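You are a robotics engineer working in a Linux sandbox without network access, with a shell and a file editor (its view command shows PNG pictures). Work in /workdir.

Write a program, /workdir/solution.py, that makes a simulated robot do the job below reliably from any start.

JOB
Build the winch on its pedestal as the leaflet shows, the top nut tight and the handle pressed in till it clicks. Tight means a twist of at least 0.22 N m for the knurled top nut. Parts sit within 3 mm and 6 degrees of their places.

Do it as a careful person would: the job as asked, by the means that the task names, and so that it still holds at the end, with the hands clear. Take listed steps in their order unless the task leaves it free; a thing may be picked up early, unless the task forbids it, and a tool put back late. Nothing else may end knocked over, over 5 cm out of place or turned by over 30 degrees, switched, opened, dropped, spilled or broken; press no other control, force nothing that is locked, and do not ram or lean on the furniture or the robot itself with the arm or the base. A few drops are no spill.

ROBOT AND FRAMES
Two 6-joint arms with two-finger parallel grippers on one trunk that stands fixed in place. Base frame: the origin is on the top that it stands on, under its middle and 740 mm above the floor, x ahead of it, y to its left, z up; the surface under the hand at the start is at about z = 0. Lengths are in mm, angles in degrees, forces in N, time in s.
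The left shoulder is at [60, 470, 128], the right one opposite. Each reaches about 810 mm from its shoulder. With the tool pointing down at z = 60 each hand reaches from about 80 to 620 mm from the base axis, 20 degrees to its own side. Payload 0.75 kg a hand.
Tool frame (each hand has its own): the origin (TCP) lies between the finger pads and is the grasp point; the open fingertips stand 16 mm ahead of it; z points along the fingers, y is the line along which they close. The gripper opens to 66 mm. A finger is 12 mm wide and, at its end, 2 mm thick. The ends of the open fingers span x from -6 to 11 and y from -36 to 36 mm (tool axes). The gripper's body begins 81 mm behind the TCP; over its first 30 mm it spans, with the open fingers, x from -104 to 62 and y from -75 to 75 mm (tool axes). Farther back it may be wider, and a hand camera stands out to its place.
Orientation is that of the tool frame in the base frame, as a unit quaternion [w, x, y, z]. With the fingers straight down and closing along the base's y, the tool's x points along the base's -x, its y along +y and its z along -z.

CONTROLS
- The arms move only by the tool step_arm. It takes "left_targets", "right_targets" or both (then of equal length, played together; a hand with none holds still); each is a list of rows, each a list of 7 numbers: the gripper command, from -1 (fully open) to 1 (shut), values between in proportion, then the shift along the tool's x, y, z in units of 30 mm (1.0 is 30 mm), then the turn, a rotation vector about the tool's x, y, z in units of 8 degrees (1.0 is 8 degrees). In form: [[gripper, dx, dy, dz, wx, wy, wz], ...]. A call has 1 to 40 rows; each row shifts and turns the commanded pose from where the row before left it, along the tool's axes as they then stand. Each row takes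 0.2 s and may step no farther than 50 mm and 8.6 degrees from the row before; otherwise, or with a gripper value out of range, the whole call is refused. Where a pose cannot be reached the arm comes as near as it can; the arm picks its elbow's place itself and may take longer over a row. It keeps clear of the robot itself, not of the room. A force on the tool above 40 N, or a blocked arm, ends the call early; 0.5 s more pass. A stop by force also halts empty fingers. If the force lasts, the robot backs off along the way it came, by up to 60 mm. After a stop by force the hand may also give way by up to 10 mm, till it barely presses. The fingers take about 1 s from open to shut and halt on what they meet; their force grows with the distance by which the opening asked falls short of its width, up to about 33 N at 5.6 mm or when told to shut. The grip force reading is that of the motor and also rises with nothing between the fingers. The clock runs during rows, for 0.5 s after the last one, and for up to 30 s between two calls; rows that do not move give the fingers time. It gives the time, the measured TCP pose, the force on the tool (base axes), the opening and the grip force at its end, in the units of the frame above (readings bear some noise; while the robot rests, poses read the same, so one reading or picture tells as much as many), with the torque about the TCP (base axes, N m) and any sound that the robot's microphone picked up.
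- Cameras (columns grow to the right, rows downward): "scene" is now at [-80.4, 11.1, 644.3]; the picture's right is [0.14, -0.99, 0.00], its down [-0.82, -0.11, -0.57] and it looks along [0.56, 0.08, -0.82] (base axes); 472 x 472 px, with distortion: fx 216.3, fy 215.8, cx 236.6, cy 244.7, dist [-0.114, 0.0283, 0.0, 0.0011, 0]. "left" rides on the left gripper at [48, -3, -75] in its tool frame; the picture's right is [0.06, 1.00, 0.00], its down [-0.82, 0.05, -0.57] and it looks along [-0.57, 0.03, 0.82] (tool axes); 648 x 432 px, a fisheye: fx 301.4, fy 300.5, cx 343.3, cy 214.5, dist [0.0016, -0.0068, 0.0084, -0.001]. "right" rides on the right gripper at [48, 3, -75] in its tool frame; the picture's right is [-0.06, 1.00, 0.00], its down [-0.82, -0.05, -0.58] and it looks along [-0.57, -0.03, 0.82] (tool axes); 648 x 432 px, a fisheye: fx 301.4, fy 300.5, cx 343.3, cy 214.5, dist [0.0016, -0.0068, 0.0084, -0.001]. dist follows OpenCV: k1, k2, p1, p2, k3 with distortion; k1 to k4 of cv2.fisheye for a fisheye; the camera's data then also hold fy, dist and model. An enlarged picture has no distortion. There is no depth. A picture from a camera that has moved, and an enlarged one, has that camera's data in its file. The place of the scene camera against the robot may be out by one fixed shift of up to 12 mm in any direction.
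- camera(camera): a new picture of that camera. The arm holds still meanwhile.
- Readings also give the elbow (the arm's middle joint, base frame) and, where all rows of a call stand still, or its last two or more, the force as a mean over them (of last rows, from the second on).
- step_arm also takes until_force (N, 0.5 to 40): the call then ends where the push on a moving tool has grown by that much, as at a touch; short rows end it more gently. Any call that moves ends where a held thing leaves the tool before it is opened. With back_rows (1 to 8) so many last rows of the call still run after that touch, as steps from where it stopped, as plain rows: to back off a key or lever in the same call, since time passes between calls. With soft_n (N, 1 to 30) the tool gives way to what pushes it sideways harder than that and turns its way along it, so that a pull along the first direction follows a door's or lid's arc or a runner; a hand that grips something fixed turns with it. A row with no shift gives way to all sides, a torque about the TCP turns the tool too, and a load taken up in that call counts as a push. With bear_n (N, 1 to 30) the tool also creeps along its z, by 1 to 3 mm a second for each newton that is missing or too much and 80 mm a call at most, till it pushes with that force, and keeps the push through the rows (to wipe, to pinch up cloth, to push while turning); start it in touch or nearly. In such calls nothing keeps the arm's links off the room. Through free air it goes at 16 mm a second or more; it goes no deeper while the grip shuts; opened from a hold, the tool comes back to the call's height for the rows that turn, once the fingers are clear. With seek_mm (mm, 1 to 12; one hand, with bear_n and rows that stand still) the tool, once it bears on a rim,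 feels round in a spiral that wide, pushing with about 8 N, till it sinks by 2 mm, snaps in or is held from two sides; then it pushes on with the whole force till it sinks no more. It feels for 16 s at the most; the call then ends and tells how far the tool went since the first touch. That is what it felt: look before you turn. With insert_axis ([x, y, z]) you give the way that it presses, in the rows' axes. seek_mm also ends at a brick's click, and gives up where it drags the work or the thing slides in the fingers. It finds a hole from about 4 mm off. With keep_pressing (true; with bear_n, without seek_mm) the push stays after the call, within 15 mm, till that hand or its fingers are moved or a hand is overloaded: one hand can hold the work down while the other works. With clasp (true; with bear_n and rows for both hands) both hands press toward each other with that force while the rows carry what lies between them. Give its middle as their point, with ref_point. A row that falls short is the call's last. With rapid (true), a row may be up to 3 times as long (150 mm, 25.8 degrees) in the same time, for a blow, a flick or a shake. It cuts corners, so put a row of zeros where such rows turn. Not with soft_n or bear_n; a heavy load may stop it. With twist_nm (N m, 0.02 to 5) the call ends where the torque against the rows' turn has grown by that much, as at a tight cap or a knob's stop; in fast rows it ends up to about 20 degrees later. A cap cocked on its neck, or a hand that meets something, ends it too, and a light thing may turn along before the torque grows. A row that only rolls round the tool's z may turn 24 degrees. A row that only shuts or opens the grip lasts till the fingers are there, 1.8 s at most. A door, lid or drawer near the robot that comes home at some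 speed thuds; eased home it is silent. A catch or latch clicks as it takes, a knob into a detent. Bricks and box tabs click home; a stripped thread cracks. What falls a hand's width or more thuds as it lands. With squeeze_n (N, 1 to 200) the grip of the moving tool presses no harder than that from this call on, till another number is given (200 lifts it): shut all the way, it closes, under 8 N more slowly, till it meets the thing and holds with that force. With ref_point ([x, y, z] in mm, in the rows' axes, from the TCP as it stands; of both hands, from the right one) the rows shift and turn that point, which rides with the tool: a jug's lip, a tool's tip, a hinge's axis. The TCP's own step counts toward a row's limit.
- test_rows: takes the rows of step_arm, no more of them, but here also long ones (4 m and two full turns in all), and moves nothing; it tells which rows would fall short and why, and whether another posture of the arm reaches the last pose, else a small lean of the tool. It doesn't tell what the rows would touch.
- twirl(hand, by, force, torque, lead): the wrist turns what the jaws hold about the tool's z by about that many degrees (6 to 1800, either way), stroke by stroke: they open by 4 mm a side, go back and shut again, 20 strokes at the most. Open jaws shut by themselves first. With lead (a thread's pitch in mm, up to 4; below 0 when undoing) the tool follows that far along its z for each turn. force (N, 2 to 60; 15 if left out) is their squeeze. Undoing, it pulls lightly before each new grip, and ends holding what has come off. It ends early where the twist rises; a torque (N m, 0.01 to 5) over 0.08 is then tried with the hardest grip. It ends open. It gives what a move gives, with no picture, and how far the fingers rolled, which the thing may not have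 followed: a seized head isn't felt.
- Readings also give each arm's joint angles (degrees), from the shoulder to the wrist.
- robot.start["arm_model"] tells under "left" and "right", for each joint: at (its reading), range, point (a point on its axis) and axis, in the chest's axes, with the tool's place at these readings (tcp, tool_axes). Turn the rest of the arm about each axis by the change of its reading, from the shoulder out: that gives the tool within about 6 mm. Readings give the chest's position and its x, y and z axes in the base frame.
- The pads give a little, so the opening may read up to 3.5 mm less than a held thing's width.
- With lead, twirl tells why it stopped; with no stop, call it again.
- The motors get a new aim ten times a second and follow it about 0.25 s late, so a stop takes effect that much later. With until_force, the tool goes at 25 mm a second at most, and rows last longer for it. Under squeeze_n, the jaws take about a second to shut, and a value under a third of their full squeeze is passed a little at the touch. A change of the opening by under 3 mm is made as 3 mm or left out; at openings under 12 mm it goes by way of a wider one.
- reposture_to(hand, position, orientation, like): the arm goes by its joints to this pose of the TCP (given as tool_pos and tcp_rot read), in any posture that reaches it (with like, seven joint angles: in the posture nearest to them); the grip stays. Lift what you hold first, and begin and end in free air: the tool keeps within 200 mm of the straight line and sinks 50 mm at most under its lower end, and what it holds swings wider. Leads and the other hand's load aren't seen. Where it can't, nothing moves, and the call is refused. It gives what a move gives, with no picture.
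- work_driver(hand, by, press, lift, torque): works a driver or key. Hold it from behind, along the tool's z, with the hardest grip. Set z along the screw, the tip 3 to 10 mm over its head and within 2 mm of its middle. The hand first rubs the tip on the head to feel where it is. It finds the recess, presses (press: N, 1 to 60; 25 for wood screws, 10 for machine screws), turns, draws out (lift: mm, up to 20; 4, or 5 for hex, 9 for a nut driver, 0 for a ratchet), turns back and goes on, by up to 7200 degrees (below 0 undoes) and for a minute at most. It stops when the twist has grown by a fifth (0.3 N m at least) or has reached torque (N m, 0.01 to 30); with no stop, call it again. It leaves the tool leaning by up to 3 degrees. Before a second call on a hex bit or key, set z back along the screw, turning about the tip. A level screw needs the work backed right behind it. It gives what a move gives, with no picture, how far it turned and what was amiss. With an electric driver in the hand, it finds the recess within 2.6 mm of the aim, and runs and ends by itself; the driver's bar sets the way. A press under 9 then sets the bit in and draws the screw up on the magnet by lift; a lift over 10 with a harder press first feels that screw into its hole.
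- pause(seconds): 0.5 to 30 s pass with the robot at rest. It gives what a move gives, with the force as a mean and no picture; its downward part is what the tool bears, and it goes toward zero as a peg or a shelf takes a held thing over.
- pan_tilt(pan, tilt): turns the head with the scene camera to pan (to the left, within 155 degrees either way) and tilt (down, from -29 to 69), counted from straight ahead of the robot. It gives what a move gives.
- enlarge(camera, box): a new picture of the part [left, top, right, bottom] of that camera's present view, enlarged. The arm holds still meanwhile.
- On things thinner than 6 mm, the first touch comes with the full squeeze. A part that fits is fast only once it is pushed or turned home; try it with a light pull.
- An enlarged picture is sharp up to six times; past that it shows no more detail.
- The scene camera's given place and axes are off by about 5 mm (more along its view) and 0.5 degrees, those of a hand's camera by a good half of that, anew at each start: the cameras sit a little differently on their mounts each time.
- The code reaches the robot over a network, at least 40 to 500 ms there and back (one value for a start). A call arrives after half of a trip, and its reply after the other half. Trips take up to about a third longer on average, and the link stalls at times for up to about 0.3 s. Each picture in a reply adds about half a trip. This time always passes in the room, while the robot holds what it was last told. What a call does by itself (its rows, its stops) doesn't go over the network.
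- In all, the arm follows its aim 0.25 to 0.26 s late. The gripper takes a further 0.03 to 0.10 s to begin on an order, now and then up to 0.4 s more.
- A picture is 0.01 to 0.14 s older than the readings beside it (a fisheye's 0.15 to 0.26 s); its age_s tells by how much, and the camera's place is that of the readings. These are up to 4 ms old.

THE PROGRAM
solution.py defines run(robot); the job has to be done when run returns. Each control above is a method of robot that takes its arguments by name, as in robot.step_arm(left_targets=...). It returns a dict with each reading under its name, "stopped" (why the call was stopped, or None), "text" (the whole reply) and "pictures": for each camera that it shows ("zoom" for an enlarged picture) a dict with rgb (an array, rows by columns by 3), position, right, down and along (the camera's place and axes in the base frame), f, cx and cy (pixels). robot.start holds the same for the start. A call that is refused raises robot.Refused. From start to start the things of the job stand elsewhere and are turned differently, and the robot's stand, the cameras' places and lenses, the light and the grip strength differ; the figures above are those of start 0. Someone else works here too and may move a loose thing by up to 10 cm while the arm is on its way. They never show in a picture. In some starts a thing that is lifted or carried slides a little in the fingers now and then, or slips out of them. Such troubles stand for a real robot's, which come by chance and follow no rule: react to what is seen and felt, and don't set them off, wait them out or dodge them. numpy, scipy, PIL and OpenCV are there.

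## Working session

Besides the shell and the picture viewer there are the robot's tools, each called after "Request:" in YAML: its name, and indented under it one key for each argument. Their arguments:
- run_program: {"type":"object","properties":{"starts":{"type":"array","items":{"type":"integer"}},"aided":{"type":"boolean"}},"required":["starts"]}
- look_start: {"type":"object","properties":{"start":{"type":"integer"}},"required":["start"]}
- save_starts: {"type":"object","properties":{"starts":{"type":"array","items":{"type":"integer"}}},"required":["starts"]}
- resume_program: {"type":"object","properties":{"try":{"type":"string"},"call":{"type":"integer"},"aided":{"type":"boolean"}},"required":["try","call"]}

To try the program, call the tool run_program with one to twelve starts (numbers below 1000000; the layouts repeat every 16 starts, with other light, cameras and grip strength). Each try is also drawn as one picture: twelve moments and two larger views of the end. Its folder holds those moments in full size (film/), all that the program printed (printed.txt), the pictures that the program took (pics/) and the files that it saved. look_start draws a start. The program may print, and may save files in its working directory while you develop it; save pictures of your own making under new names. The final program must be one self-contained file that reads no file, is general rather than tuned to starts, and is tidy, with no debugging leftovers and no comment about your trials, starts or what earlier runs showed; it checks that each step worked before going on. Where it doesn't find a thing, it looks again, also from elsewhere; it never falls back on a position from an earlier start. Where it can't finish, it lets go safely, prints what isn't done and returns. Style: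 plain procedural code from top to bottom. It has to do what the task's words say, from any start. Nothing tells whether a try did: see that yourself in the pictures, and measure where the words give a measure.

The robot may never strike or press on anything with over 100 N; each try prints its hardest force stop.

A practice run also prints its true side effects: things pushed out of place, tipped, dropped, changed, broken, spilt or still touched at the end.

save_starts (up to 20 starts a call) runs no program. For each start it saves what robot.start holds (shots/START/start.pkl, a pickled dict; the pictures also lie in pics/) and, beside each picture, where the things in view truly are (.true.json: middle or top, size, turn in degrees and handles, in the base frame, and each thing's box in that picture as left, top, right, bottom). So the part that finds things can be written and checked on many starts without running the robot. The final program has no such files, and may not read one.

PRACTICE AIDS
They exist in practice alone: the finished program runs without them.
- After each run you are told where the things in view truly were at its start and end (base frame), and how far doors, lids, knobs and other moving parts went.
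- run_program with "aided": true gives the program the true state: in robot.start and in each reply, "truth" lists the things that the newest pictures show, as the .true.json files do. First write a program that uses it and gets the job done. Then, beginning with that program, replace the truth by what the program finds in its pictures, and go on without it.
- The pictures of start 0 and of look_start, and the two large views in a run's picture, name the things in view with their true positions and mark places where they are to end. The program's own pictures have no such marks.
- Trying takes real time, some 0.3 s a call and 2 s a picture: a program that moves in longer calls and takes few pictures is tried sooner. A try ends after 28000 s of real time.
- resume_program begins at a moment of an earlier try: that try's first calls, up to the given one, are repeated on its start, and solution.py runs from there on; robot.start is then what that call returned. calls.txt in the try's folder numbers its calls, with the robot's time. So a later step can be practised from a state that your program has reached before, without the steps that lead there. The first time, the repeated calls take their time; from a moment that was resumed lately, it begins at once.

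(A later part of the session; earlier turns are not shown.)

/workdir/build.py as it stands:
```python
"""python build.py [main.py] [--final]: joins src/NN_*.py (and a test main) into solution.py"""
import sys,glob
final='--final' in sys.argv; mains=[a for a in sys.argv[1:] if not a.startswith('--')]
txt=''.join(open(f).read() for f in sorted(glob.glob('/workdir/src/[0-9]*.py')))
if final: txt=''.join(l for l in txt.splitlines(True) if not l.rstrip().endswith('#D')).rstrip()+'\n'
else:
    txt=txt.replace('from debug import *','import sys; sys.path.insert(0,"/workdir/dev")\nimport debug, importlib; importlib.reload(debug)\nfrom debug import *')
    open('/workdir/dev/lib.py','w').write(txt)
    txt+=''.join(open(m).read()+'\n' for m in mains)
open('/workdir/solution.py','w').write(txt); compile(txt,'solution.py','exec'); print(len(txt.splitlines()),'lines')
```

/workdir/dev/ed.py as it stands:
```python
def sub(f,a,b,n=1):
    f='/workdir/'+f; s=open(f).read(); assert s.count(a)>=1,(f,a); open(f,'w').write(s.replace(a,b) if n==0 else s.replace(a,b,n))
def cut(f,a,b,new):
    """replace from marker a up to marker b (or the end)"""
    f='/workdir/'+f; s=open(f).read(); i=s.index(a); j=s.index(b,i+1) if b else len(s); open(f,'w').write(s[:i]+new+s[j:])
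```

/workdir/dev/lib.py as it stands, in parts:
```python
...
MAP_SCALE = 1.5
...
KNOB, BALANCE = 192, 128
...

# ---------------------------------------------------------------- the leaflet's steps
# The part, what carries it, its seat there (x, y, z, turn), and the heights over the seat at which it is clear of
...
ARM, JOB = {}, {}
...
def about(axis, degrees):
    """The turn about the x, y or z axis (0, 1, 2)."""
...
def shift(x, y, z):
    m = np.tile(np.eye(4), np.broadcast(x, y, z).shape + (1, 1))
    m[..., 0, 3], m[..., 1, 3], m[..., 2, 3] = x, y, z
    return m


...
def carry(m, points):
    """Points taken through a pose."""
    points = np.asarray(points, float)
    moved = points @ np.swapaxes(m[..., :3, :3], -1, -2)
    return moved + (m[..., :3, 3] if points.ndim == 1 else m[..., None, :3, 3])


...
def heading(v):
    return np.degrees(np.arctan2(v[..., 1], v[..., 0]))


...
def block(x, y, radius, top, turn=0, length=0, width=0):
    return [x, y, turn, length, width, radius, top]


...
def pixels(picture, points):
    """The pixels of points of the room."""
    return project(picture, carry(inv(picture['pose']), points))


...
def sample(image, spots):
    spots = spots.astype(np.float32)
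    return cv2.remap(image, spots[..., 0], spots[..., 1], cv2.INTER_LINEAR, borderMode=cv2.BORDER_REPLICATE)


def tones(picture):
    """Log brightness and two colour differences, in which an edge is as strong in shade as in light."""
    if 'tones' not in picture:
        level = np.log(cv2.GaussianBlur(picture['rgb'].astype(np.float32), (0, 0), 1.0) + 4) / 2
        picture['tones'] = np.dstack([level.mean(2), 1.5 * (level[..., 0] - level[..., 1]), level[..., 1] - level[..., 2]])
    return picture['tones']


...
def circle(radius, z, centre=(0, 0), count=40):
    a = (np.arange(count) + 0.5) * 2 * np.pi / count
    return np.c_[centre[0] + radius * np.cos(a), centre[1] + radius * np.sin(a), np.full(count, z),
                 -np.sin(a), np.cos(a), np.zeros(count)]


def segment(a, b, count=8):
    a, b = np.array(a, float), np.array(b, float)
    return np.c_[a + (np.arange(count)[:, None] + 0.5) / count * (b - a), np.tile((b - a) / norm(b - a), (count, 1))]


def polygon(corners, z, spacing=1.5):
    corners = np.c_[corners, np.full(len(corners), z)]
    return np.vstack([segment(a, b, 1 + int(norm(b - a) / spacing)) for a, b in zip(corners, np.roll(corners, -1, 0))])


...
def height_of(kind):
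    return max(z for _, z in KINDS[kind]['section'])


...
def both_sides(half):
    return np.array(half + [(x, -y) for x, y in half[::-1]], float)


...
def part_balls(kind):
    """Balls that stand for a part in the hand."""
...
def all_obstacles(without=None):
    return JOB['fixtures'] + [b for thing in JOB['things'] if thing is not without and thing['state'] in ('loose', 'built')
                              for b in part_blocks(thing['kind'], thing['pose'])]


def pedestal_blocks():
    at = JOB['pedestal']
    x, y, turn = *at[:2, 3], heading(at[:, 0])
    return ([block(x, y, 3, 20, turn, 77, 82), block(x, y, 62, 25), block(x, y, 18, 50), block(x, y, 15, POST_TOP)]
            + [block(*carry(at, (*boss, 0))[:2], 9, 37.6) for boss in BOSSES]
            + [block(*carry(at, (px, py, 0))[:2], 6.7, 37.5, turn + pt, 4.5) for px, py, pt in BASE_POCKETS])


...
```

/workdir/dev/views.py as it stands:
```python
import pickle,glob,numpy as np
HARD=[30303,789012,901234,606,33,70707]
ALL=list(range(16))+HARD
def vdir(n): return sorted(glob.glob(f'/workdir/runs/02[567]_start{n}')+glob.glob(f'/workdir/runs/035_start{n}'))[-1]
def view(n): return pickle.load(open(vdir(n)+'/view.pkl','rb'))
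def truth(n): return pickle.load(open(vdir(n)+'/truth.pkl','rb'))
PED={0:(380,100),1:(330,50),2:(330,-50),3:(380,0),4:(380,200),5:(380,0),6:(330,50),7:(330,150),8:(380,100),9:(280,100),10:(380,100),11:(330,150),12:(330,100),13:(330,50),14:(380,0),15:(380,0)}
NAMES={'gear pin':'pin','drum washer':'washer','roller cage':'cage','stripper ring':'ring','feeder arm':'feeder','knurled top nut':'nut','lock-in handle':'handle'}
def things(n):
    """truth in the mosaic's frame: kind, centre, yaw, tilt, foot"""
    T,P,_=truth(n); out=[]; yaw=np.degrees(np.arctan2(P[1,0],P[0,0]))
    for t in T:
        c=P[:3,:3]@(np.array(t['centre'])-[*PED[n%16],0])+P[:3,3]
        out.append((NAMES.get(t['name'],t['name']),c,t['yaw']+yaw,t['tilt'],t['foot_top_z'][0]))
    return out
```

View /workdir/v/a.png

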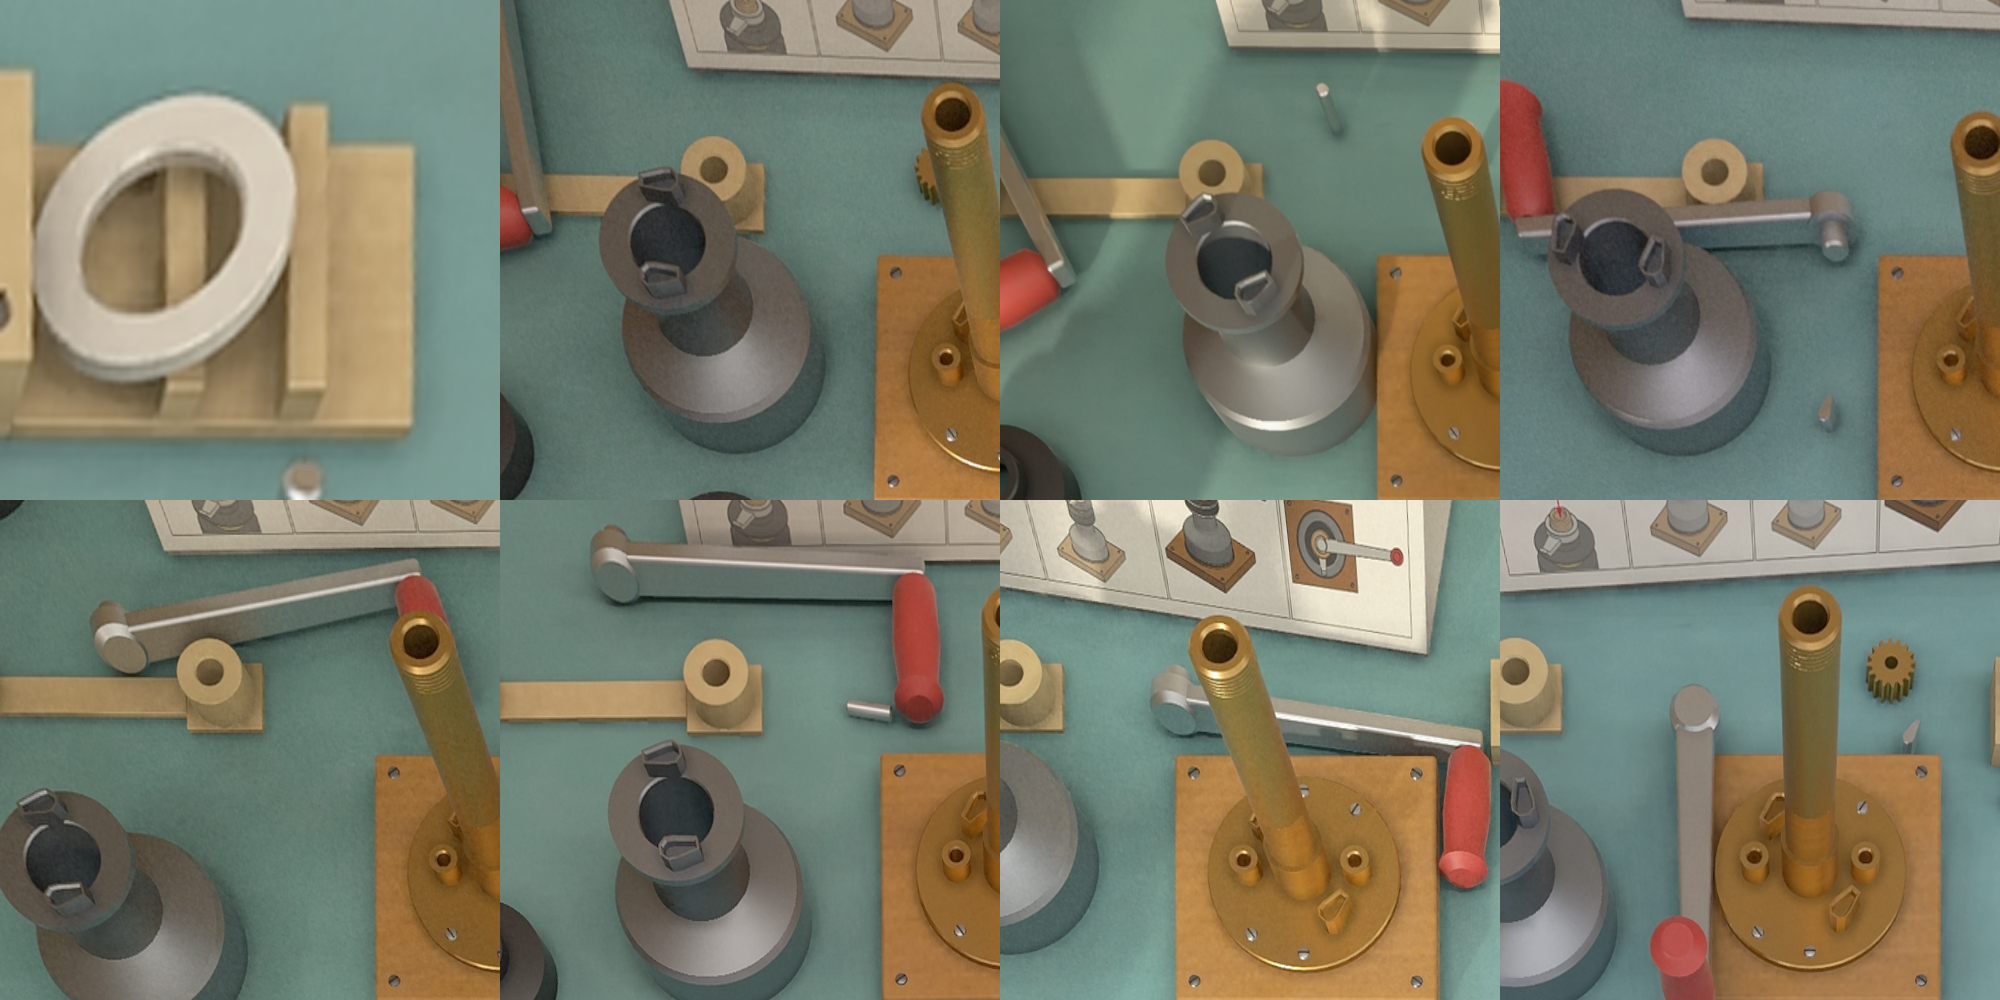

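```bash
cd /workdir && python - <<'E'
import sys; sys.path.insert(0,'dev')
from ed import *
sub('src/00_head.py',"# ---------------------------------------------------------------- the leaflet's steps",'''# ---------------------------------------------------------------- how things look
# A colour is its tones less those of the mat round about, and how much they vary.
COLOURS = {
    'steel': ((0.05, 0.3, 0.04), (0.35, 0.12, 0.08)), 'white': ((0.3, 0.3, 0.03), (0.15, 0.1, 0.07)),
    'grey': ((-0.15, 0.3, 0.02), (0.3, 0.1, 0.08)), 'black': ((-0.45, 0.29, 0), (0.22, 0.15, 0.08)),
    'brass': ((-0.12, 0.55, 0.38), (0.3, 0.15, 0.12)), 'yellow': ((0.05, 0.41, 0.47), (0.25, 0.12, 0.12)),
    'blue': ((-0.08, -0.1, -0.26), (0.3, 0.15, 0.1)), 'red': ((-0.2, 1, 0.06), (0.4, 0.3, 0.15)),
    'wood': ((0.14, 0.39, 0.18), (0.2, 0.1, 0.07)),
}
# Stripes of a colour, with their half width: rings (radius, height) and lines (from, to).
STRIPES = {
    'rack': [('wood', 22, (0, -5, 17), (0, -95, 17)), ('wood', 22, (0, -125, 6), (0, -170, 6)), ('wood', 6, 11, 40)],
    'stand': [('wood', 10, (0, 35, 5), (0, 140, 5)), ('wood', 7, 14, 22), ('wood', 9, (0, 158, 20), (0, 158, 32))],
    'leaflet': [('white', 6, (3, -204, 6), (3, 204, 6)), ('white', 6, (3, -205, 6), (40, -205, 79)),
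                ('white', 6, (3, 205, 6), (40, 205, 79))],
    'drum': [('grey', 8, 31, 90), ('grey', 14, 44, 39)],
    'handle': [('red', 13, (KNOB, 0, 50), (KNOB, 0, 112)), ('steel', 8, (20, 0, 24), (180, 0, 36)),
               ('steel', 9, (0, 0, 10), (0, 0, 24))],
    'spindle': [('steel', 5, (0, 0, 10), (0, 0, 112))],
    'deep jaw': [('black', 12, 29, 22)], 'flat jaw': [('black', 12, 29, 6)], 'cage': [('black', 4, 18, 24)],
    'ring': [('yellow', 3, 25, 9)], 'nut': [('brass', 5, 20, 12)], 'gear': [('brass', 5, 9, 12)],
    'washer': [('white', 5, 20, 5)], 'spacer': [('blue', 3, 18, 10)],
    'feeder': [('steel', 4, 19, 9), ('steel', 5, (28, 0, 4), (50, 0, 4))],
    'pawl': [('steel', 3, (-6, 0, 14), (3, 0, 14))], 'pin': [('steel', 3, 0.5, 30)],
}
# The holders and the leaflet as obstacles (see block), and how parts rest in the holders (y, z, roll, turn).
FURNITURE = {
    'rack': [[0, -46, 0, 27, 69, 0, 19], [0, -152, 0, 27, 39, 0, 6], [0, -146, 0, 27, 3, 0, 12], [0, -169, 0, 27, 3, 0, 12],
             [0, 0, 0, 0, 0, 16, 40]],
    'stand': [[0, 0, 0, 0, 0, 21, 22], [0, 0, 0, 23, 23, 0, 4], [0, 85, 0, 12, 70, 0, 5], [0, 158, 0, 12, 9, 0, 34]],
    'leaflet': [[100 + z / 4, 0, 0, 100 - z / 4, 210, 0, z + 15] for z in range(0, 265, 20)],
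}
HOMES = {'washer': ('rack', [(-159, 12, 0, 0), (-141, 11.5, -18, 0), (-177, 11.5, 18, 0)]),
         'spindle': ('rack', [(0, 4, 0, 0)]), 'handle': ('stand', [(0, 8, 0, 90)])}

# ---------------------------------------------------------------- the leaflet's steps''')
E
cat >> src/65_survey.py <<'E'
    

def stripe_map(view, colour, half_width):
    """How well each pixel of an overview lies in the midst of a stripe of a colour."""
    if 'against mat' not in view:
        mat = (view['fingers'] == 0) & (tones(view)[..., 1] < -0.08)
        usual = np.median(tones(view)[mat], 0) if mat.any() else np.zeros(3, np.float32)
        mat = np.float32(mat & (norm((tones(view) - usual)[..., 1:], axis=2) < 0.1))[..., None]
        local = (cv2.blur(tones(view) * mat, (91, 91)) + 1e-3 * usual) / (cv2.blur(mat, (91, 91))[..., None] + 1e-3)
        view['against mat'] = tones(view) - local
    if colour not in view:
        mean, spread = np.float32(COLOURS[colour])
        view[colour] = np.exp(-0.5 * (((view['against mat'] - mean) / spread) ** 2).sum(2)) * (view['fingers'] == 0)
    if (colour, half_width) not in view:
        inner, outer = ((2 * int(k * half_width * MAP_SCALE) + 1,) * 2 for k in (0.6, 2.4))
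        view[colour, half_width] = cv2.blur(cv2.blur(view[colour], inner), inner) - cv2.blur(cv2.blur(view[colour], outer), outer)
    return view[colour, half_width]


def stripes_of(kind, lying):
    """A thing's stripes as colour, half width and points."""
    stripes = STRIPES[kind]
    if lying and kind in ('pin', 'pawl', 'cage'):
        stripes = [(stripes[0][0], 12 if kind == 'cage' else 3, (0, 0, 2), (0, 0, height_of(kind) - 2))]
    return [(colour, half, (segment(a, b, 10) if np.ndim(a) else circle(a, b, count=12))[:, :3]) for colour, half, a, b in stripes]


def grounded(kind, poses):
    """Poses raised or lowered till the part just touches the top."""
    balls = part_balls(kind)
    return shift(0, 0, (balls[:, 3] - carry(poses, balls[:, :3])[..., 2]).max(-1)) @ poses


def ways_to_rest(kind, lying):
    turns = about(2, np.arange(0, 360, 6 if kind in FURNITURE else 15))
    if kind == 'handle':
        rolls, pitches = np.meshgrid(np.arange(-180, 180, 15), np.arange(-15, 16, 7.5))
        return grounded(kind, (turns[:, None, None] @ about(1, pitches) @ about(0, rolls)).reshape(-1, 4, 4))
    if lying:
        return grounded(kind, turns @ about(0 if kind == 'pawl' else 1, 90))
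    return turns if kind in ('pawl', 'feeder', *FURNITURE) else turns[:1]


def likely_poses(view, kind, lying, free, count):
    """The poses in which a thing's stripes best match the free part of an overview, each with its match."""
    stripes, rests = stripes_of(kind, lying), ways_to_rest(kind, lying)
    maps = [stripe_map(view, colour, half) * free for colour, half, _ in stripes]
    everything, random = np.vstack([points for _, _, points in stripes]), np.random.default_rng(0)

    def match(poses):
        return np.concatenate([np.mean([sample(image, pixels(view, carry(batch, points))).mean(1)
                                        for image, (_, _, points) in zip(maps, stripes)], 0)
                               for batch in np.array_split(poses, 1 + len(poses) // 20000)])
    rows, columns = np.nonzero(maps[0][::3, ::3] > min(0.15, maps[0].max() / 2))
    if not len(rows):
        return []
    pairs = random.choice(len(rows) * len(rests), min(len(rows) * len(rests), 150000), replace=False)
    spots, rests = pairs // len(rests), rests[pairs % len(rests)]
    eye, anchors = view['pose'][:3, 3], carry(rests, stripes[0][2][5])
    rays = np.c_[view['cy'] - 3 * rows[spots], view['cx'] - 3 * columns[spots]] / view['f']
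    poses = shift(*(eye[:2] + rays * (eye[2] - anchors[:, 2:]) - anchors[:, :2]).T, 0) @ rests
    poses, found = poses[np.argsort(-match(poses))[:5000]], []
    while len(poses) and len(found) < count:
        best = poses[0]
        for size in (4, 3, 2, 1.5, 1, 0.5):
            x, y, *angles = size * random.normal(size=(5, 300)) * (np.arange(300) > 0)
            middle = shift(*carry(best, everything.mean(0)))
            tilts = about(0, angles[0]) @ about(1, angles[1]) if kind == 'handle' else np.eye(4)
            tries = shift(x, y, 0) @ middle @ about(2, angles[2] / 2) @ tilts @ inv(middle) @ best
            tries = grounded(kind, tries) if kind == 'handle' else tries
            best = tries[match(tries).argmax()]
        found.append((best, match(best[None])[0]))
        poses = poses[norm(carry(poses, everything) - carry(poses[0], everything), axis=2).max(1) > 15]
    return found


def free_pixels(view):
    """The pixels of an overview that nothing known covers."""
    free = np.ones(view['rgb'].shape[:2], np.uint8)
    for x, y, turn, length, width, radius, top in all_obstacles():
        rim = circle(radius + 1, 0, count=16)[:, :3]
        rim += np.sign(rim) * (length, width, 0)
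        outline = carry(shift(x, y, np.array([0, min(top, 0.8 * view['pose'][2, 3])])) @ about(2, turn), rim)
        cv2.fillConvexPoly(free, cv2.convexHull(pixels(view, outline.reshape(-1, 3)).astype(np.int32)), 0)
    return free
E
sed -i 's/^    $//' src/65_survey.py
python build.py && cat > dev/sv1.py <<'E'
import sys; sys.path.insert(0,'/workdir/dev')
from lib import *
from views import *
import lib
def setup(n):
    v=view(n); P=truth(n)[1]; v['rgb']=v['rgb'].astype(np.float32); v['n']=0
    JOB.clear(); JOB.update(pedestal=P,things=[],base=dict(kind='pedestal',pose=P,state='built'),furniture={})
    JOB['fixtures']=pedestal_blocks()+[block(0,0,55,700),block(60,470,112,200),block(60,-470,112,200)]
    return v,P
if __name__=='__main__':
  for n in ALL:
    v,P=setup(n); free=free_pixels(v); s='%6d'%n
    for kind in FURNITURE:
        t0=time.time(); F=likely_poses(v,kind,False,free,2); at,m=F[0]; r=inv(P)@at
        s+=' | %s %4.0f %4.0f %4.0f m %.2f %.2f %.1fs'%(kind,*r[:2,3],heading(r[:,0]),m,F[1][1],time.time()-t0)
        JOB['fixtures']+=[[*carry(at,(b[0],b[1],0))[:2],heading(at[:,0]),*b[3:]] for b in FURNITURE[kind]]; free=free_pixels(v)
    print(s,flush=True)
E
python dev/sv1.py
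```

```text
1855 lines
     0 | rack  337  560  162 m 0.40 0.39 0.6s | stand  132  191   -1 m 0.39 0.39 0.2s | leaflet  216    5    0 m 0.26 0.26 0.4s
     1 | rack  328  548 -178 m 0.25 0.25 0.6s | stand  136  195   -0 m 0.29 0.29 0.2s | leaflet  254 -185  133 m 0.19 0.18 0.3s
     2 | rack  387   81   93 m 0.27 0.28 0.6s | stand  177 -193  141 m 0.24 0.24 0.3s | leaflet  409 -231   84 m 0.18 0.17 0.3s
     3 | rack  309  555   99 m 0.28 0.26 0.6s | stand  128  191    3 m 0.32 0.32 0.3s | leaflet  391 -278   84 m 0.21 0.19 0.4s
     4 | rack  116  337    9 m 0.33 0.33 0.5s | stand  304  -95   21 m 0.09 0.09 0.1s | leaflet  248  -21   -1 m 0.26 0.17 0.3s
     5 | rack  117  187  175 m 0.38 0.34 0.6s | stand  453  564   71 m 0.26 0.23 0.2s | leaflet  241 -129  141 m 0.23 0.16 0.4s
     6 | rack  116  187  174 m 0.38 0.34 0.6s | stand  308  709 -163 m 0.23 0.21 0.2s | leaflet  250   82    4 m 0.24 0.24 0.3s
     7 | rack  120  340    2 m 0.43 0.42 0.6s | stand  484  252  148 m 0.19 0.18 0.2s | leaflet  303   34   12 m 0.20 0.21 0.4s
     8 | rack  119  341    4 m 0.38 0.38 0.5s | stand  309  605  -94 m 0.29 0.29 0.1s | leaflet  213   -2    6 m 0.26 0.26 0.3s
     9 | rack  122  342    3 m 0.40 0.40 0.6s | stand  400 -748  -92 m 0.39 0.39 0.2s | leaflet  436 -333   84 m 0.17 0.16 0.3s
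    10 | rack  116  340    4 m 0.39 0.39 0.6s | stand  478  567   79 m 0.27 0.27 0.1s | leaflet  220   18    0 m 0.31 0.31 0.3s
    11 | rack  121  341    4 m 0.39 0.39 0.6s | stand  516  191   99 m 0.21 0.21 0.2s | leaflet  420  269 -110 m 0.19 0.19 0.3s
    12 | rack  347  549  172 m 0.40 0.40 0.6s | stand  132  190    1 m 0.41 0.41 0.3s | leaflet  424  125  -89 m 0.21 0.19 0.3s
    13 | rack  100  218  163 m 0.34 0.31 0.6s | stand  306  708 -162 m 0.22 0.22 0.2s | leaflet  355  -53  -30 m 0.17 0.16 0.3s
    14 | rack  310  558   99 m 0.26 0.26 0.6s | stand  127  195   -2 m 0.34 0.34 0.3s | leaflet  227    4   -3 m 0.23 0.18 0.4s
    15 | rack  314  549  100 m 0.30 0.30 0.6s | stand  127  189    3 m 0.31 0.31 0.3s | leaflet  233   35    0 m 0.24 0.24 0.4s
 30303 | rack  316  558  100 m 0.29 0.27 0.4s | stand  423  723  131 m 0.17 0.17 0.1s | leaflet   46  320   54 m 0.02 0.02 0.1s
789012 | rack  115  336   10 m 0.33 0.33 0.5s | stand  319 -770  -82 m 0.16 0.16 0.1s | leaflet  248  -21   -1 m 0.25 0.20 0.3s
901234 | rack  256  673   48 m 0.21 0.21 0.6s | stand  142  191   10 m 0.26 0.26 0.2s | leaflet  294    9  173 m 0.17 0.17 0.4s
   606 | rack  115  187  175 m 0.34 0.33 0.6s | stand  452  561   71 m 0.23 0.23 0.2s | leaflet  229    4   -3 m 0.23 0.23 0.4s
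    33 | rack  117  343    9 m 0.24 0.24 0.6s | stand  226 -369   72 m 0.20 0.20 0.2s | leaflet  312   12   10 m 0.22 0.17 0.4s
 70707 | rack  297  565   97 m 0.29 0.28 0.6s | stand  130  190    4 m 0.33 0.33 0.3s | leaflet  392 -276   85 m 0.20 0.18 0.3s
```

```bash
cd /workdir && python - <<'E'
import sys; sys.path.insert(0,'dev')
from ed import *
sub('src/65_survey.py',"top in all_obstacles():\n        rim","top in [b for b in all_obstacles() if b[6] < 400]:\n        rim")
sub('dev/sv1.py',"block(0,0,55,700)","block(0,0,55,60),block(-45,0,65,700)")
E
python build.py; python dev/sv1.py
```

```text
1855 lines
     0 | rack   92 -295  175 m 0.33 0.31 0.7s | stand  132  191   -1 m 0.39 0.39 0.3s | leaflet  213    6   -1 m 0.30 0.30 0.4s
     1 | rack   95 -293  173 m 0.34 0.34 0.6s | stand  132  192   -2 m 0.39 0.31 0.3s | leaflet  243    6   -2 m 0.30 0.30 0.4s
     2 | rack  107 -124    9 m 0.33 0.33 0.6s | stand  124  187    2 m 0.35 0.35 0.3s | leaflet  243    4    1 m 0.29 0.29 0.4s
     3 | rack   93 -292  175 m 0.34 0.34 0.6s | stand  130  187    5 m 0.33 0.33 0.3s | leaflet  199  -48    1 m 0.31 0.31 0.4s
     4 | rack  116  336    9 m 0.33 0.33 0.6s | stand  125 -177  163 m 0.27 0.27 0.2s | leaflet  248  -21   -1 m 0.29 0.29 0.4s
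     5 | rack  118  342    4 m 0.42 0.42 0.6s | stand  125 -169  163 m 0.27 0.26 0.3s | leaflet  214   -4    4 m 0.30 0.30 0.4s
     6 | rack  120  341    3 m 0.42 0.42 0.6s | stand  124 -169  163 m 0.29 0.29 0.3s | leaflet  237   85   -0 m 0.32 0.32 0.4s
     7 | rack  120  340    2 m 0.43 0.42 0.6s | stand  123 -171  163 m 0.29 0.29 0.3s | leaflet  231   20    1 m 0.32 0.32 0.4s
     8 | rack  118  341    4 m 0.38 0.38 0.6s | stand  123 -170  163 m 0.26 0.26 0.3s | leaflet  213   -2    6 m 0.29 0.29 0.3s
     9 | rack  122  342    3 m 0.40 0.40 0.6s | stand  399 -752  -91 m 0.39 0.39 0.3s | leaflet  205 -105    9 m 0.30 0.30 0.4s
    10 | rack  116  340    4 m 0.39 0.39 0.6s | stand  124 -172  163 m 0.28 0.28 0.3s | leaflet  220   18    0 m 0.31 0.31 0.4s
    11 | rack  121  341    4 m 0.39 0.39 0.6s | stand  123 -171  163 m 0.29 0.29 0.3s | leaflet  386  170  -90 m 0.20 0.20 0.3s
    12 | rack   95 -294  174 m 0.34 0.40 0.6s | stand  132  190    1 m 0.41 0.41 0.3s | leaflet  228  -24   -1 m 0.27 0.18 0.3s
    13 | rack  120  340    3 m 0.41 0.38 0.6s | stand  125 -171  163 m 0.27 0.27 0.3s | leaflet  232  -33   -3 m 0.29 0.29 0.3s
    14 | rack  118  342    4 m 0.40 0.37 0.6s | stand  125 -170  163 m 0.27 0.27 0.3s | leaflet  220   -1    1 m 0.27 0.25 0.4s
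    15 | rack   93 -291  172 m 0.33 0.33 0.6s | stand  124  188    2 m 0.33 0.30 0.3s | leaflet  233   35    0 m 0.24 0.24 0.4s
 30303 | rack  316  558  101 m 0.29 0.27 0.4s | stand  423  723  131 m 0.17 0.17 0.2s | leaflet   44  355  148 m 0.08 0.08 0.2s
789012 | rack   94 -300  175 m 0.33 0.33 0.6s | stand  130  192   -0 m 0.38 0.32 0.3s | leaflet  248  -21   -1 m 0.25 0.20 0.4s
901234 | rack  103  338    7 m 0.29 0.28 0.6s | stand   94 -161  176 m 0.22 0.22 0.3s | leaflet  243    5    0 m 0.26 0.26 0.4s
   606 | rack  117  340    4 m 0.41 0.38 0.6s | stand  110 -164  169 m 0.27 0.27 0.3s | leaflet  219   -1    1 m 0.25 0.23 0.4s
    33 | rack   95 -293  177 m 0.32 0.31 0.6s | stand  130  192   -2 m 0.39 0.31 0.3s | leaflet  240    6   -2 m 0.29 0.29 0.4s
 70707 | rack  105 -125    0 m 0.32 0.33 0.6s | stand  131  187    5 m 0.33 0.33 0.3s | leaflet  197  -48    1 m 0.29 0.29 0.4s
```

```bash
cd /workdir && python - <<'E'
import sys; sys.path.insert(0,'dev')
from ed import *
cut('src/00_head.py',"    'rack': [('wood', 22","    'drum': [('grey'","""    'leaflet': [('white', 4, (2, -207, 4), (2, 207, 4)), ('white', 4, (2, -207, 4), (40, -207, 79)),
                ('white', 4, (2, 207, 4), (40, 207, 79))],
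""")
sub('src/00_head.py',"'white': ((0.3, 0.3, 0.03), (0.15, 0.1, 0.07))","'white': ((0.35, 0.3, 0.03), (0.22, 0.1, 0.08))")
sub('src/65_survey.py',"""    stripes = STRIPES[kind]
""","""    if kind not in STRIPES:
        return [('wood', 4, np.vstack([rim_of([x, y, turn, length - 3, width - 3, radius], z, 12)
                                       for x, y, turn, length, width, radius, top in FURNITURE[kind] for z in (0, top)
                                       if width > 5]))]
    stripes = STRIPES[kind]
""")
sub('src/65_survey.py',"carry(rests, stripes[0][2][5])","carry(rests, random.choice(stripes[0][2], (len(rests), 1)))[:, 0]")
sub('src/65_survey.py',"""    pairs = random.choice(len(rows) * len(rests), min(len(rows) * len(rests), 150000), replace=False)
    spots, rests = pairs // len(rests), rests[pairs % len(rests)]
""","""    spots = random.integers(len(rows), size=min(3 * len(rows) * len(rests), 150000))
    rests = random.choice(rests, len(spots))
""")
sub('src/65_survey.py',"def stripes_of","""def rim_of(b, z, spacing):
    x, y, turn, length, width, radius = b[:6]
    return carry(shift(x, y, z) @ about(2, turn), polygon(both_sides([(length, width), (-length, width)]), 0, spacing)[:, :3])


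def stripes_of""")
E
python build.py; python dev/sv1.py
```

```text
1862 lines
     0 | rack  401 -774   17 m 0.18 0.18 1.3s | stand  394 -776  -89 m 0.19 0.18 0.7s | leaflet  549  259  -89 m 0.37 0.21 0.4s
     1 | rack  442 -154   89 m 0.14 0.13 1.1s | stand  448  -85  -90 m 0.19 0.19 0.7s | leaflet  244    6   -2 m 0.28 0.25 0.4s
     2 | rack  626   90  -91 m 0.15 0.14 1.1s | stand  604  203   89 m 0.15 0.12 0.7s | leaflet  244    5    0 m 0.27 0.29 0.4s
     3 | rack  117 -148   -1 m 0.14 0.11 1.1s | stand -633  645  -85 m 0.13 0.13 0.7s | leaflet  568 -300   90 m 0.31 0.29 0.4s
     4 | rack  117 -146   -0 m 0.13 0.09 1.1s | stand  132  188    1 m 0.09 0.08 0.7s | leaflet  249  -21   -1 m 0.25 0.22 0.3s
     5 | rack  116 -147   -0 m 0.12 0.08 1.0s | stand  133  189    1 m 0.16 0.11 0.7s | leaflet  216   -4    4 m 0.29 0.25 0.3s
     6 | rack  116 -146   -0 m 0.15 0.10 1.0s | stand  133  190    1 m 0.16 0.16 0.6s | leaflet  238   85   -0 m 0.29 0.29 0.3s
     7 | rack  603  -44  -90 m 0.17 0.17 1.0s | stand  132  189    0 m 0.16 0.14 0.7s | leaflet  233   20    1 m 0.30 0.30 0.3s
     8 | rack  116 -144   -1 m 0.15 0.15 1.1s | stand  539  218   95 m 0.14 0.14 0.6s | leaflet  214   -2    6 m 0.27 0.24 0.3s
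     9 | rack  504 -781   19 m 0.28 0.28 1.0s | stand  627 -833   64 m 0.28 0.28 0.6s | leaflet  206 -105    9 m 0.28 0.28 0.3s
    10 | rack  116 -148   -0 m 0.13 0.13 1.1s | stand  131  191    0 m 0.13 0.11 0.6s | leaflet  222   18   -0 m 0.29 0.32 0.3s
    11 | rack  115 -145   -0 m 0.14 0.10 1.1s | stand  133  190    1 m 0.14 0.10 0.6s | leaflet  607  200  -90 m 0.20 0.20 0.3s
    12 | rack  410 -942  180 m 0.25 0.25 1.0s | stand  361 -926   -2 m 0.14 0.14 0.7s | leaflet  612  209  -90 m 0.37 0.35 0.3s
    13 | rack  115 -148    0 m 0.12 0.09 1.0s | stand  133  189    1 m 0.15 0.11 0.7s | leaflet  233  -33   -3 m 0.28 0.28 0.3s
    14 | rack  115 -148    0 m 0.12 0.09 1.0s | stand  132  188    1 m 0.15 0.11 0.7s | leaflet  573  238  -90 m 0.31 0.27 0.3s
    15 | rack -485  138  -91 m 0.19 0.19 1.0s | stand -631  585  -94 m 0.18 0.18 0.7s | leaflet  233   35   -0 m 0.23 0.21 0.3s
 30303 | rack -485  585  -89 m 0.26 0.26 0.6s | stand -485  388   86 m 0.12 0.12 0.3s | leaflet   76   55 -161 m 0.08 0.09 0.2s
789012 | rack  116 -146   -0 m 0.13 0.10 1.0s | stand  131  188    1 m 0.08 0.07 0.6s | leaflet  249  -21   -1 m 0.23 0.19 0.3s
901234 | rack  443  -78   89 m 0.12 0.11 1.1s | stand  448  184  -91 m 0.15 0.16 0.6s | leaflet  244    6   -0 m 0.24 0.24 0.3s
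   606 | rack  116 -147   -0 m 0.13 0.11 1.0s | stand  133  188    1 m 0.15 0.11 0.6s | leaflet  221   -1    0 m 0.24 0.20 0.3s
    33 | rack  116 -148   -0 m 0.15 0.12 1.0s | stand  454  212  -95 m 0.12 0.14 0.6s | leaflet  241    6   -2 m 0.27 0.27 0.3s
 70707 | rack  567  148  -89 m 0.16 0.17 1.0s | stand  405   37  -89 m 0.24 0.24 0.6s | leaflet  199  -48    1 m 0.28 0.18 0.3s
```

```bash
cd /workdir && python - <<'E'
import sys; sys.path.insert(0,'dev')
from ed import *
cut('src/00_head.py',"    'leaflet': [('white', 4","    'drum': [('grey'","")
sub('src/00_head.py',"    'wood': ((0.14, 0.39, 0.18), (0.2, 0.1, 0.07)),","    'wood': ((0.14, 0.39, 0.18), (0.3, 0.12, 0.08)), 'mat': ((0, 0, 0), (0.3, 0.1, 0.1)),")
cut('src/65_survey.py',"def rim_of","    stripes = STRIPES[kind]",'''def rectangle(x, y, z, length, width):
    return polygon(both_sides([(length, width), (-length, width)]) + (x, y), z, 12)[:, :3]


def stripes_of(kind, lying):
    """A thing's stripes as colour, half width and points. Furniture has its colour within its outline, and the mat beyond."""
    if kind == 'leaflet':
        foot = [carry(about(1, -63), rectangle(90, 0, 0, 90 + grow, 210 + grow)) for grow in (-4, 4)]
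        return [(colour, 0, points[points[:, 2] < 60]) for colour, points in zip(('white', 'mat'), foot)]
    if kind in FURNITURE:
        return [(colour, 0, np.vstack([rectangle(x, y, z, length + grow, width + grow) for x, y, _, length, width, _, top
                                       in FURNITURE[kind] if width > 5 for z in (0, top)]))
                for colour, grow in (('wood', -3), ('mat', 4))]
''')
sub('src/65_survey.py',"""    if (colour, half_width) not in view:
""","""        view[colour, 0] = cv2.blur(view[colour], (5, 5))
    if (colour, half_width) not in view:
""")
sub('src/65_survey.py',"""    maps = [stripe_map(view, colour, half) * free for colour, half, _ in stripes]
""","""    maps = [stripe_map(view, colour, half) * np.pad(free[1:-1, 1:-1], 1) for colour, half, _ in stripes]
""")
sub('src/65_survey.py',"> min(0.15, maps[0].max() / 2))","> max(maps[0].max() / 4, 0.05))")
E
python build.py; sed -n '28,200p' src/65_survey.py | head -50; python dev/sv1.py
```

```text
1863 lines
def stripe_map(view, colour, half_width):
    """How well each pixel of an overview lies in the midst of a stripe of a colour."""
    if 'against mat' not in view:
        mat = (view['fingers'] == 0) & (tones(view)[..., 1] < -0.08)
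        usual = np.median(tones(view)[mat], 0) if mat.any() else np.zeros(3, np.float32)
        mat = np.float32(mat & (norm((tones(view) - usual)[..., 1:], axis=2) < 0.1))[..., None]
        local = (cv2.blur(tones(view) * mat, (91, 91)) + 1e-3 * usual) / (cv2.blur(mat, (91, 91))[..., None] + 1e-3)
        view['against mat'] = tones(view) - local
    if colour not in view:
        mean, spread = np.float32(COLOURS[colour])
        view[colour] = np.exp(-0.5 * (((view['against mat'] - mean) / spread) ** 2).sum(2)) * (view['fingers'] == 0)
        view[colour, 0] = cv2.blur(view[colour], (5, 5))
    if (colour, half_width) not in view:
        inner, outer = ((2 * int(k * half_width * MAP_SCALE) + 1,) * 2 for k in (0.6, 2.4))
        view[colour, half_width] = cv2.blur(cv2.blur(view[colour], inner), inner) - cv2.blur(cv2.blur(view[colour], outer), outer)
    return view[colour, half_width]


def rectangle(x, y, z, length, width):
    return polygon(both_sides([(length, width), (-length, width)]) + (x, y), z, 12)[:, :3]


def stripes_of(kind, lying):
    """A thing's stripes as colour, half width and points. Furniture has its colour within its outline, and the mat beyond."""
    if kind == 'leaflet':
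        foot = [carry(about(1, -63), rectangle(90, 0, 0, 90 + grow, 210 + grow)) for grow in (-4, 4)]
        return [(colour, 0, points[points[:, 2] < 60]) for colour, points in zip(('white', 'mat'), foot)]
    if kind in FURNITURE:
        return [(colour, 0, np.vstack([rectangle(x, y, z, length + grow, width + grow) for x, y, _, length, width, _, top
                                       in FURNITURE[kind] if width > 5 for z in (0, top)]))
                for colour, grow in (('wood', -3), ('mat', 4))]
    stripes = STRIPES[kind]
    if lying and kind in ('pin', 'pawl', 'cage'):
        stripes = [(stripes[0][0], 12 if kind == 'cage' else 3, (0, 0, 2), (0, 0, height_of(kind) - 2))]
    return [(colour, half, (segment(a, b, 10) if np.ndim(a) else circle(a, b, count=12))[:, :3]) for colour, half, a, b in stripes]


def grounded(kind, poses):
    """Poses raised or lowered till the part just touches the top."""
    balls = part_balls(kind)
    return shift(0, 0, (balls[:, 3] - carry(poses, balls[:, :3])[..., 2]).max(-1)) @ poses


def ways_to_rest(kind, lying):
    turns = about(2, np.arange(0, 360, 6 if kind in FURNITURE else 15))
    if kind == 'handle':
        rolls, pitches = np.meshgrid(np.arange(-180, 180, 15), np.arange(-15, 16, 7.5))
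        return grounded(kind, (turns[:, None, None] @ about(1, pitches) @ about(0, rolls)).reshape(-1, 4, 4))
    if lying:
        return grounded(kind, turns @ about(0 if kind == 'pawl' else 1, 90))
     0 | rack  114 -309  180 m 0.58 0.61 2.2s | stand  115  123  -29 m 0.52 0.52 1.6s | leaflet  214    7   -1 m 0.89 0.76 0.8s
     1 | rack  116 -148   -1 m 0.61 0.58 2.0s | stand   21  324  -72 m 0.54 0.52 1.5s | leaflet  244    6   -2 m 0.89 0.75 0.7s
     2 | rack  116 -149   -1 m 0.58 0.56 2.0s | stand  129  379 -179 m 0.55 0.53 1.5s | leaflet  243   37   -0 m 0.79 0.79 0.7s
     3 | rack  116 -150   -1 m 0.60 0.58 2.0s | stand  131  406 -180 m 0.53 0.52 1.5s | leaflet  198  -48    1 m 0.84 0.73 0.8s
     4 | rack  117 -150   -1 m 0.60 0.56 2.0s | stand  124  440 -177 m 0.56 0.56 1.6s | leaflet  249  -21   -1 m 0.89 0.77 0.7s
     5 | rack  146  187  179 m 0.59 0.59 1.9s | stand  140 -243   -6 m 0.55 0.55 1.5s | leaflet  216   -4    3 m 0.87 0.87 0.7s
     6 | rack  116 -148   -1 m 0.61 0.59 1.9s | stand  131  189   -0 m 0.66 0.61 1.5s | leaflet  237   86   -0 m 0.93 0.93 0.7s
     7 | rack  116 -144   -1 m 0.62 0.59 2.0s | stand  132  190   -0 m 0.66 0.60 1.5s | leaflet  232   21    1 m 0.91 0.79 0.7s
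     8 | rack  116 -309 -179 m 0.58 0.56 1.9s | stand  280  414  110 m 0.53 0.53 1.5s | leaflet  215   -1    5 m 0.86 0.75 0.7s
     9 | rack  116 -145   -1 m 0.61 0.58 2.1s | stand  132  190   -0 m 0.62 0.62 1.6s | leaflet  205 -105    9 m 0.90 0.90 0.8s
    10 | rack  116 -149   -1 m 0.61 0.58 2.1s | stand  130  188   -0 m 0.62 0.58 1.6s | leaflet  222   19    0 m 0.90 0.90 0.7s
    11 | rack  116 -145   -1 m 0.61 0.57 2.0s | stand  133  189   -0 m 0.58 0.54 1.4s | leaflet  194  133   -9 m 0.81 0.73 0.7s
    12 | rack  116 -145   -1 m 0.61 0.59 1.9s | stand  129  382 -178 m 0.57 0.55 1.4s | leaflet  229  -23   -1 m 0.90 0.90 0.7s
    13 | rack  116 -149   -1 m 0.59 0.59 1.9s | stand  131  189    0 m 0.67 0.67 1.4s | leaflet  232  -33   -3 m 0.89 0.89 0.7s
    14 | rack  149  355   -3 m 0.60 0.58 1.9s | stand  149 -107  180 m 0.54 0.55 1.5s | leaflet  221   -1    0 m 0.83 0.69 0.7s
    15 | rack  116 -147   -1 m 0.59 0.57 2.0s | stand  130  380 -180 m 0.56 0.54 1.5s | leaflet  233   52   -0 m 0.78 0.84 0.7s
 30303 | rack   23  450  134 m 0.50 0.50 1.9s | stand  341  456   19 m 0.48 0.48 1.4s | leaflet  -97  303   16 m 0.51 0.51 0.7s
789012 | rack  117 -318 -178 m 0.57 0.61 2.1s | stand  125  440 -177 m 0.55 0.55 1.6s | leaflet  249  -21   -1 m 0.87 0.76 0.8s
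901234 | rack  -31 -140   88 m 0.53 0.52 2.1s | stand  129  379 -179 m 0.57 0.55 1.7s | leaflet  243    5    0 m 0.85 0.76 0.8s
   606 | rack  116 -149   -1 m 0.60 0.60 2.1s | stand  131  189    1 m 0.66 0.61 1.5s | leaflet  221   -1    0 m 0.84 0.74 0.7s
    33 | rack  116 -149   -1 m 0.60 0.56 2.0s | stand   19  323  -72 m 0.54 0.53 1.4s | leaflet  241    6   -2 m 0.88 0.88 0.7s
 70707 | rack  116 -149   -1 m 0.59 0.57 2.1s | stand  131  415 -179 m 0.53 0.53 1.5s | leaflet  198  -29    1 m 0.70 0.70 0.7s
```

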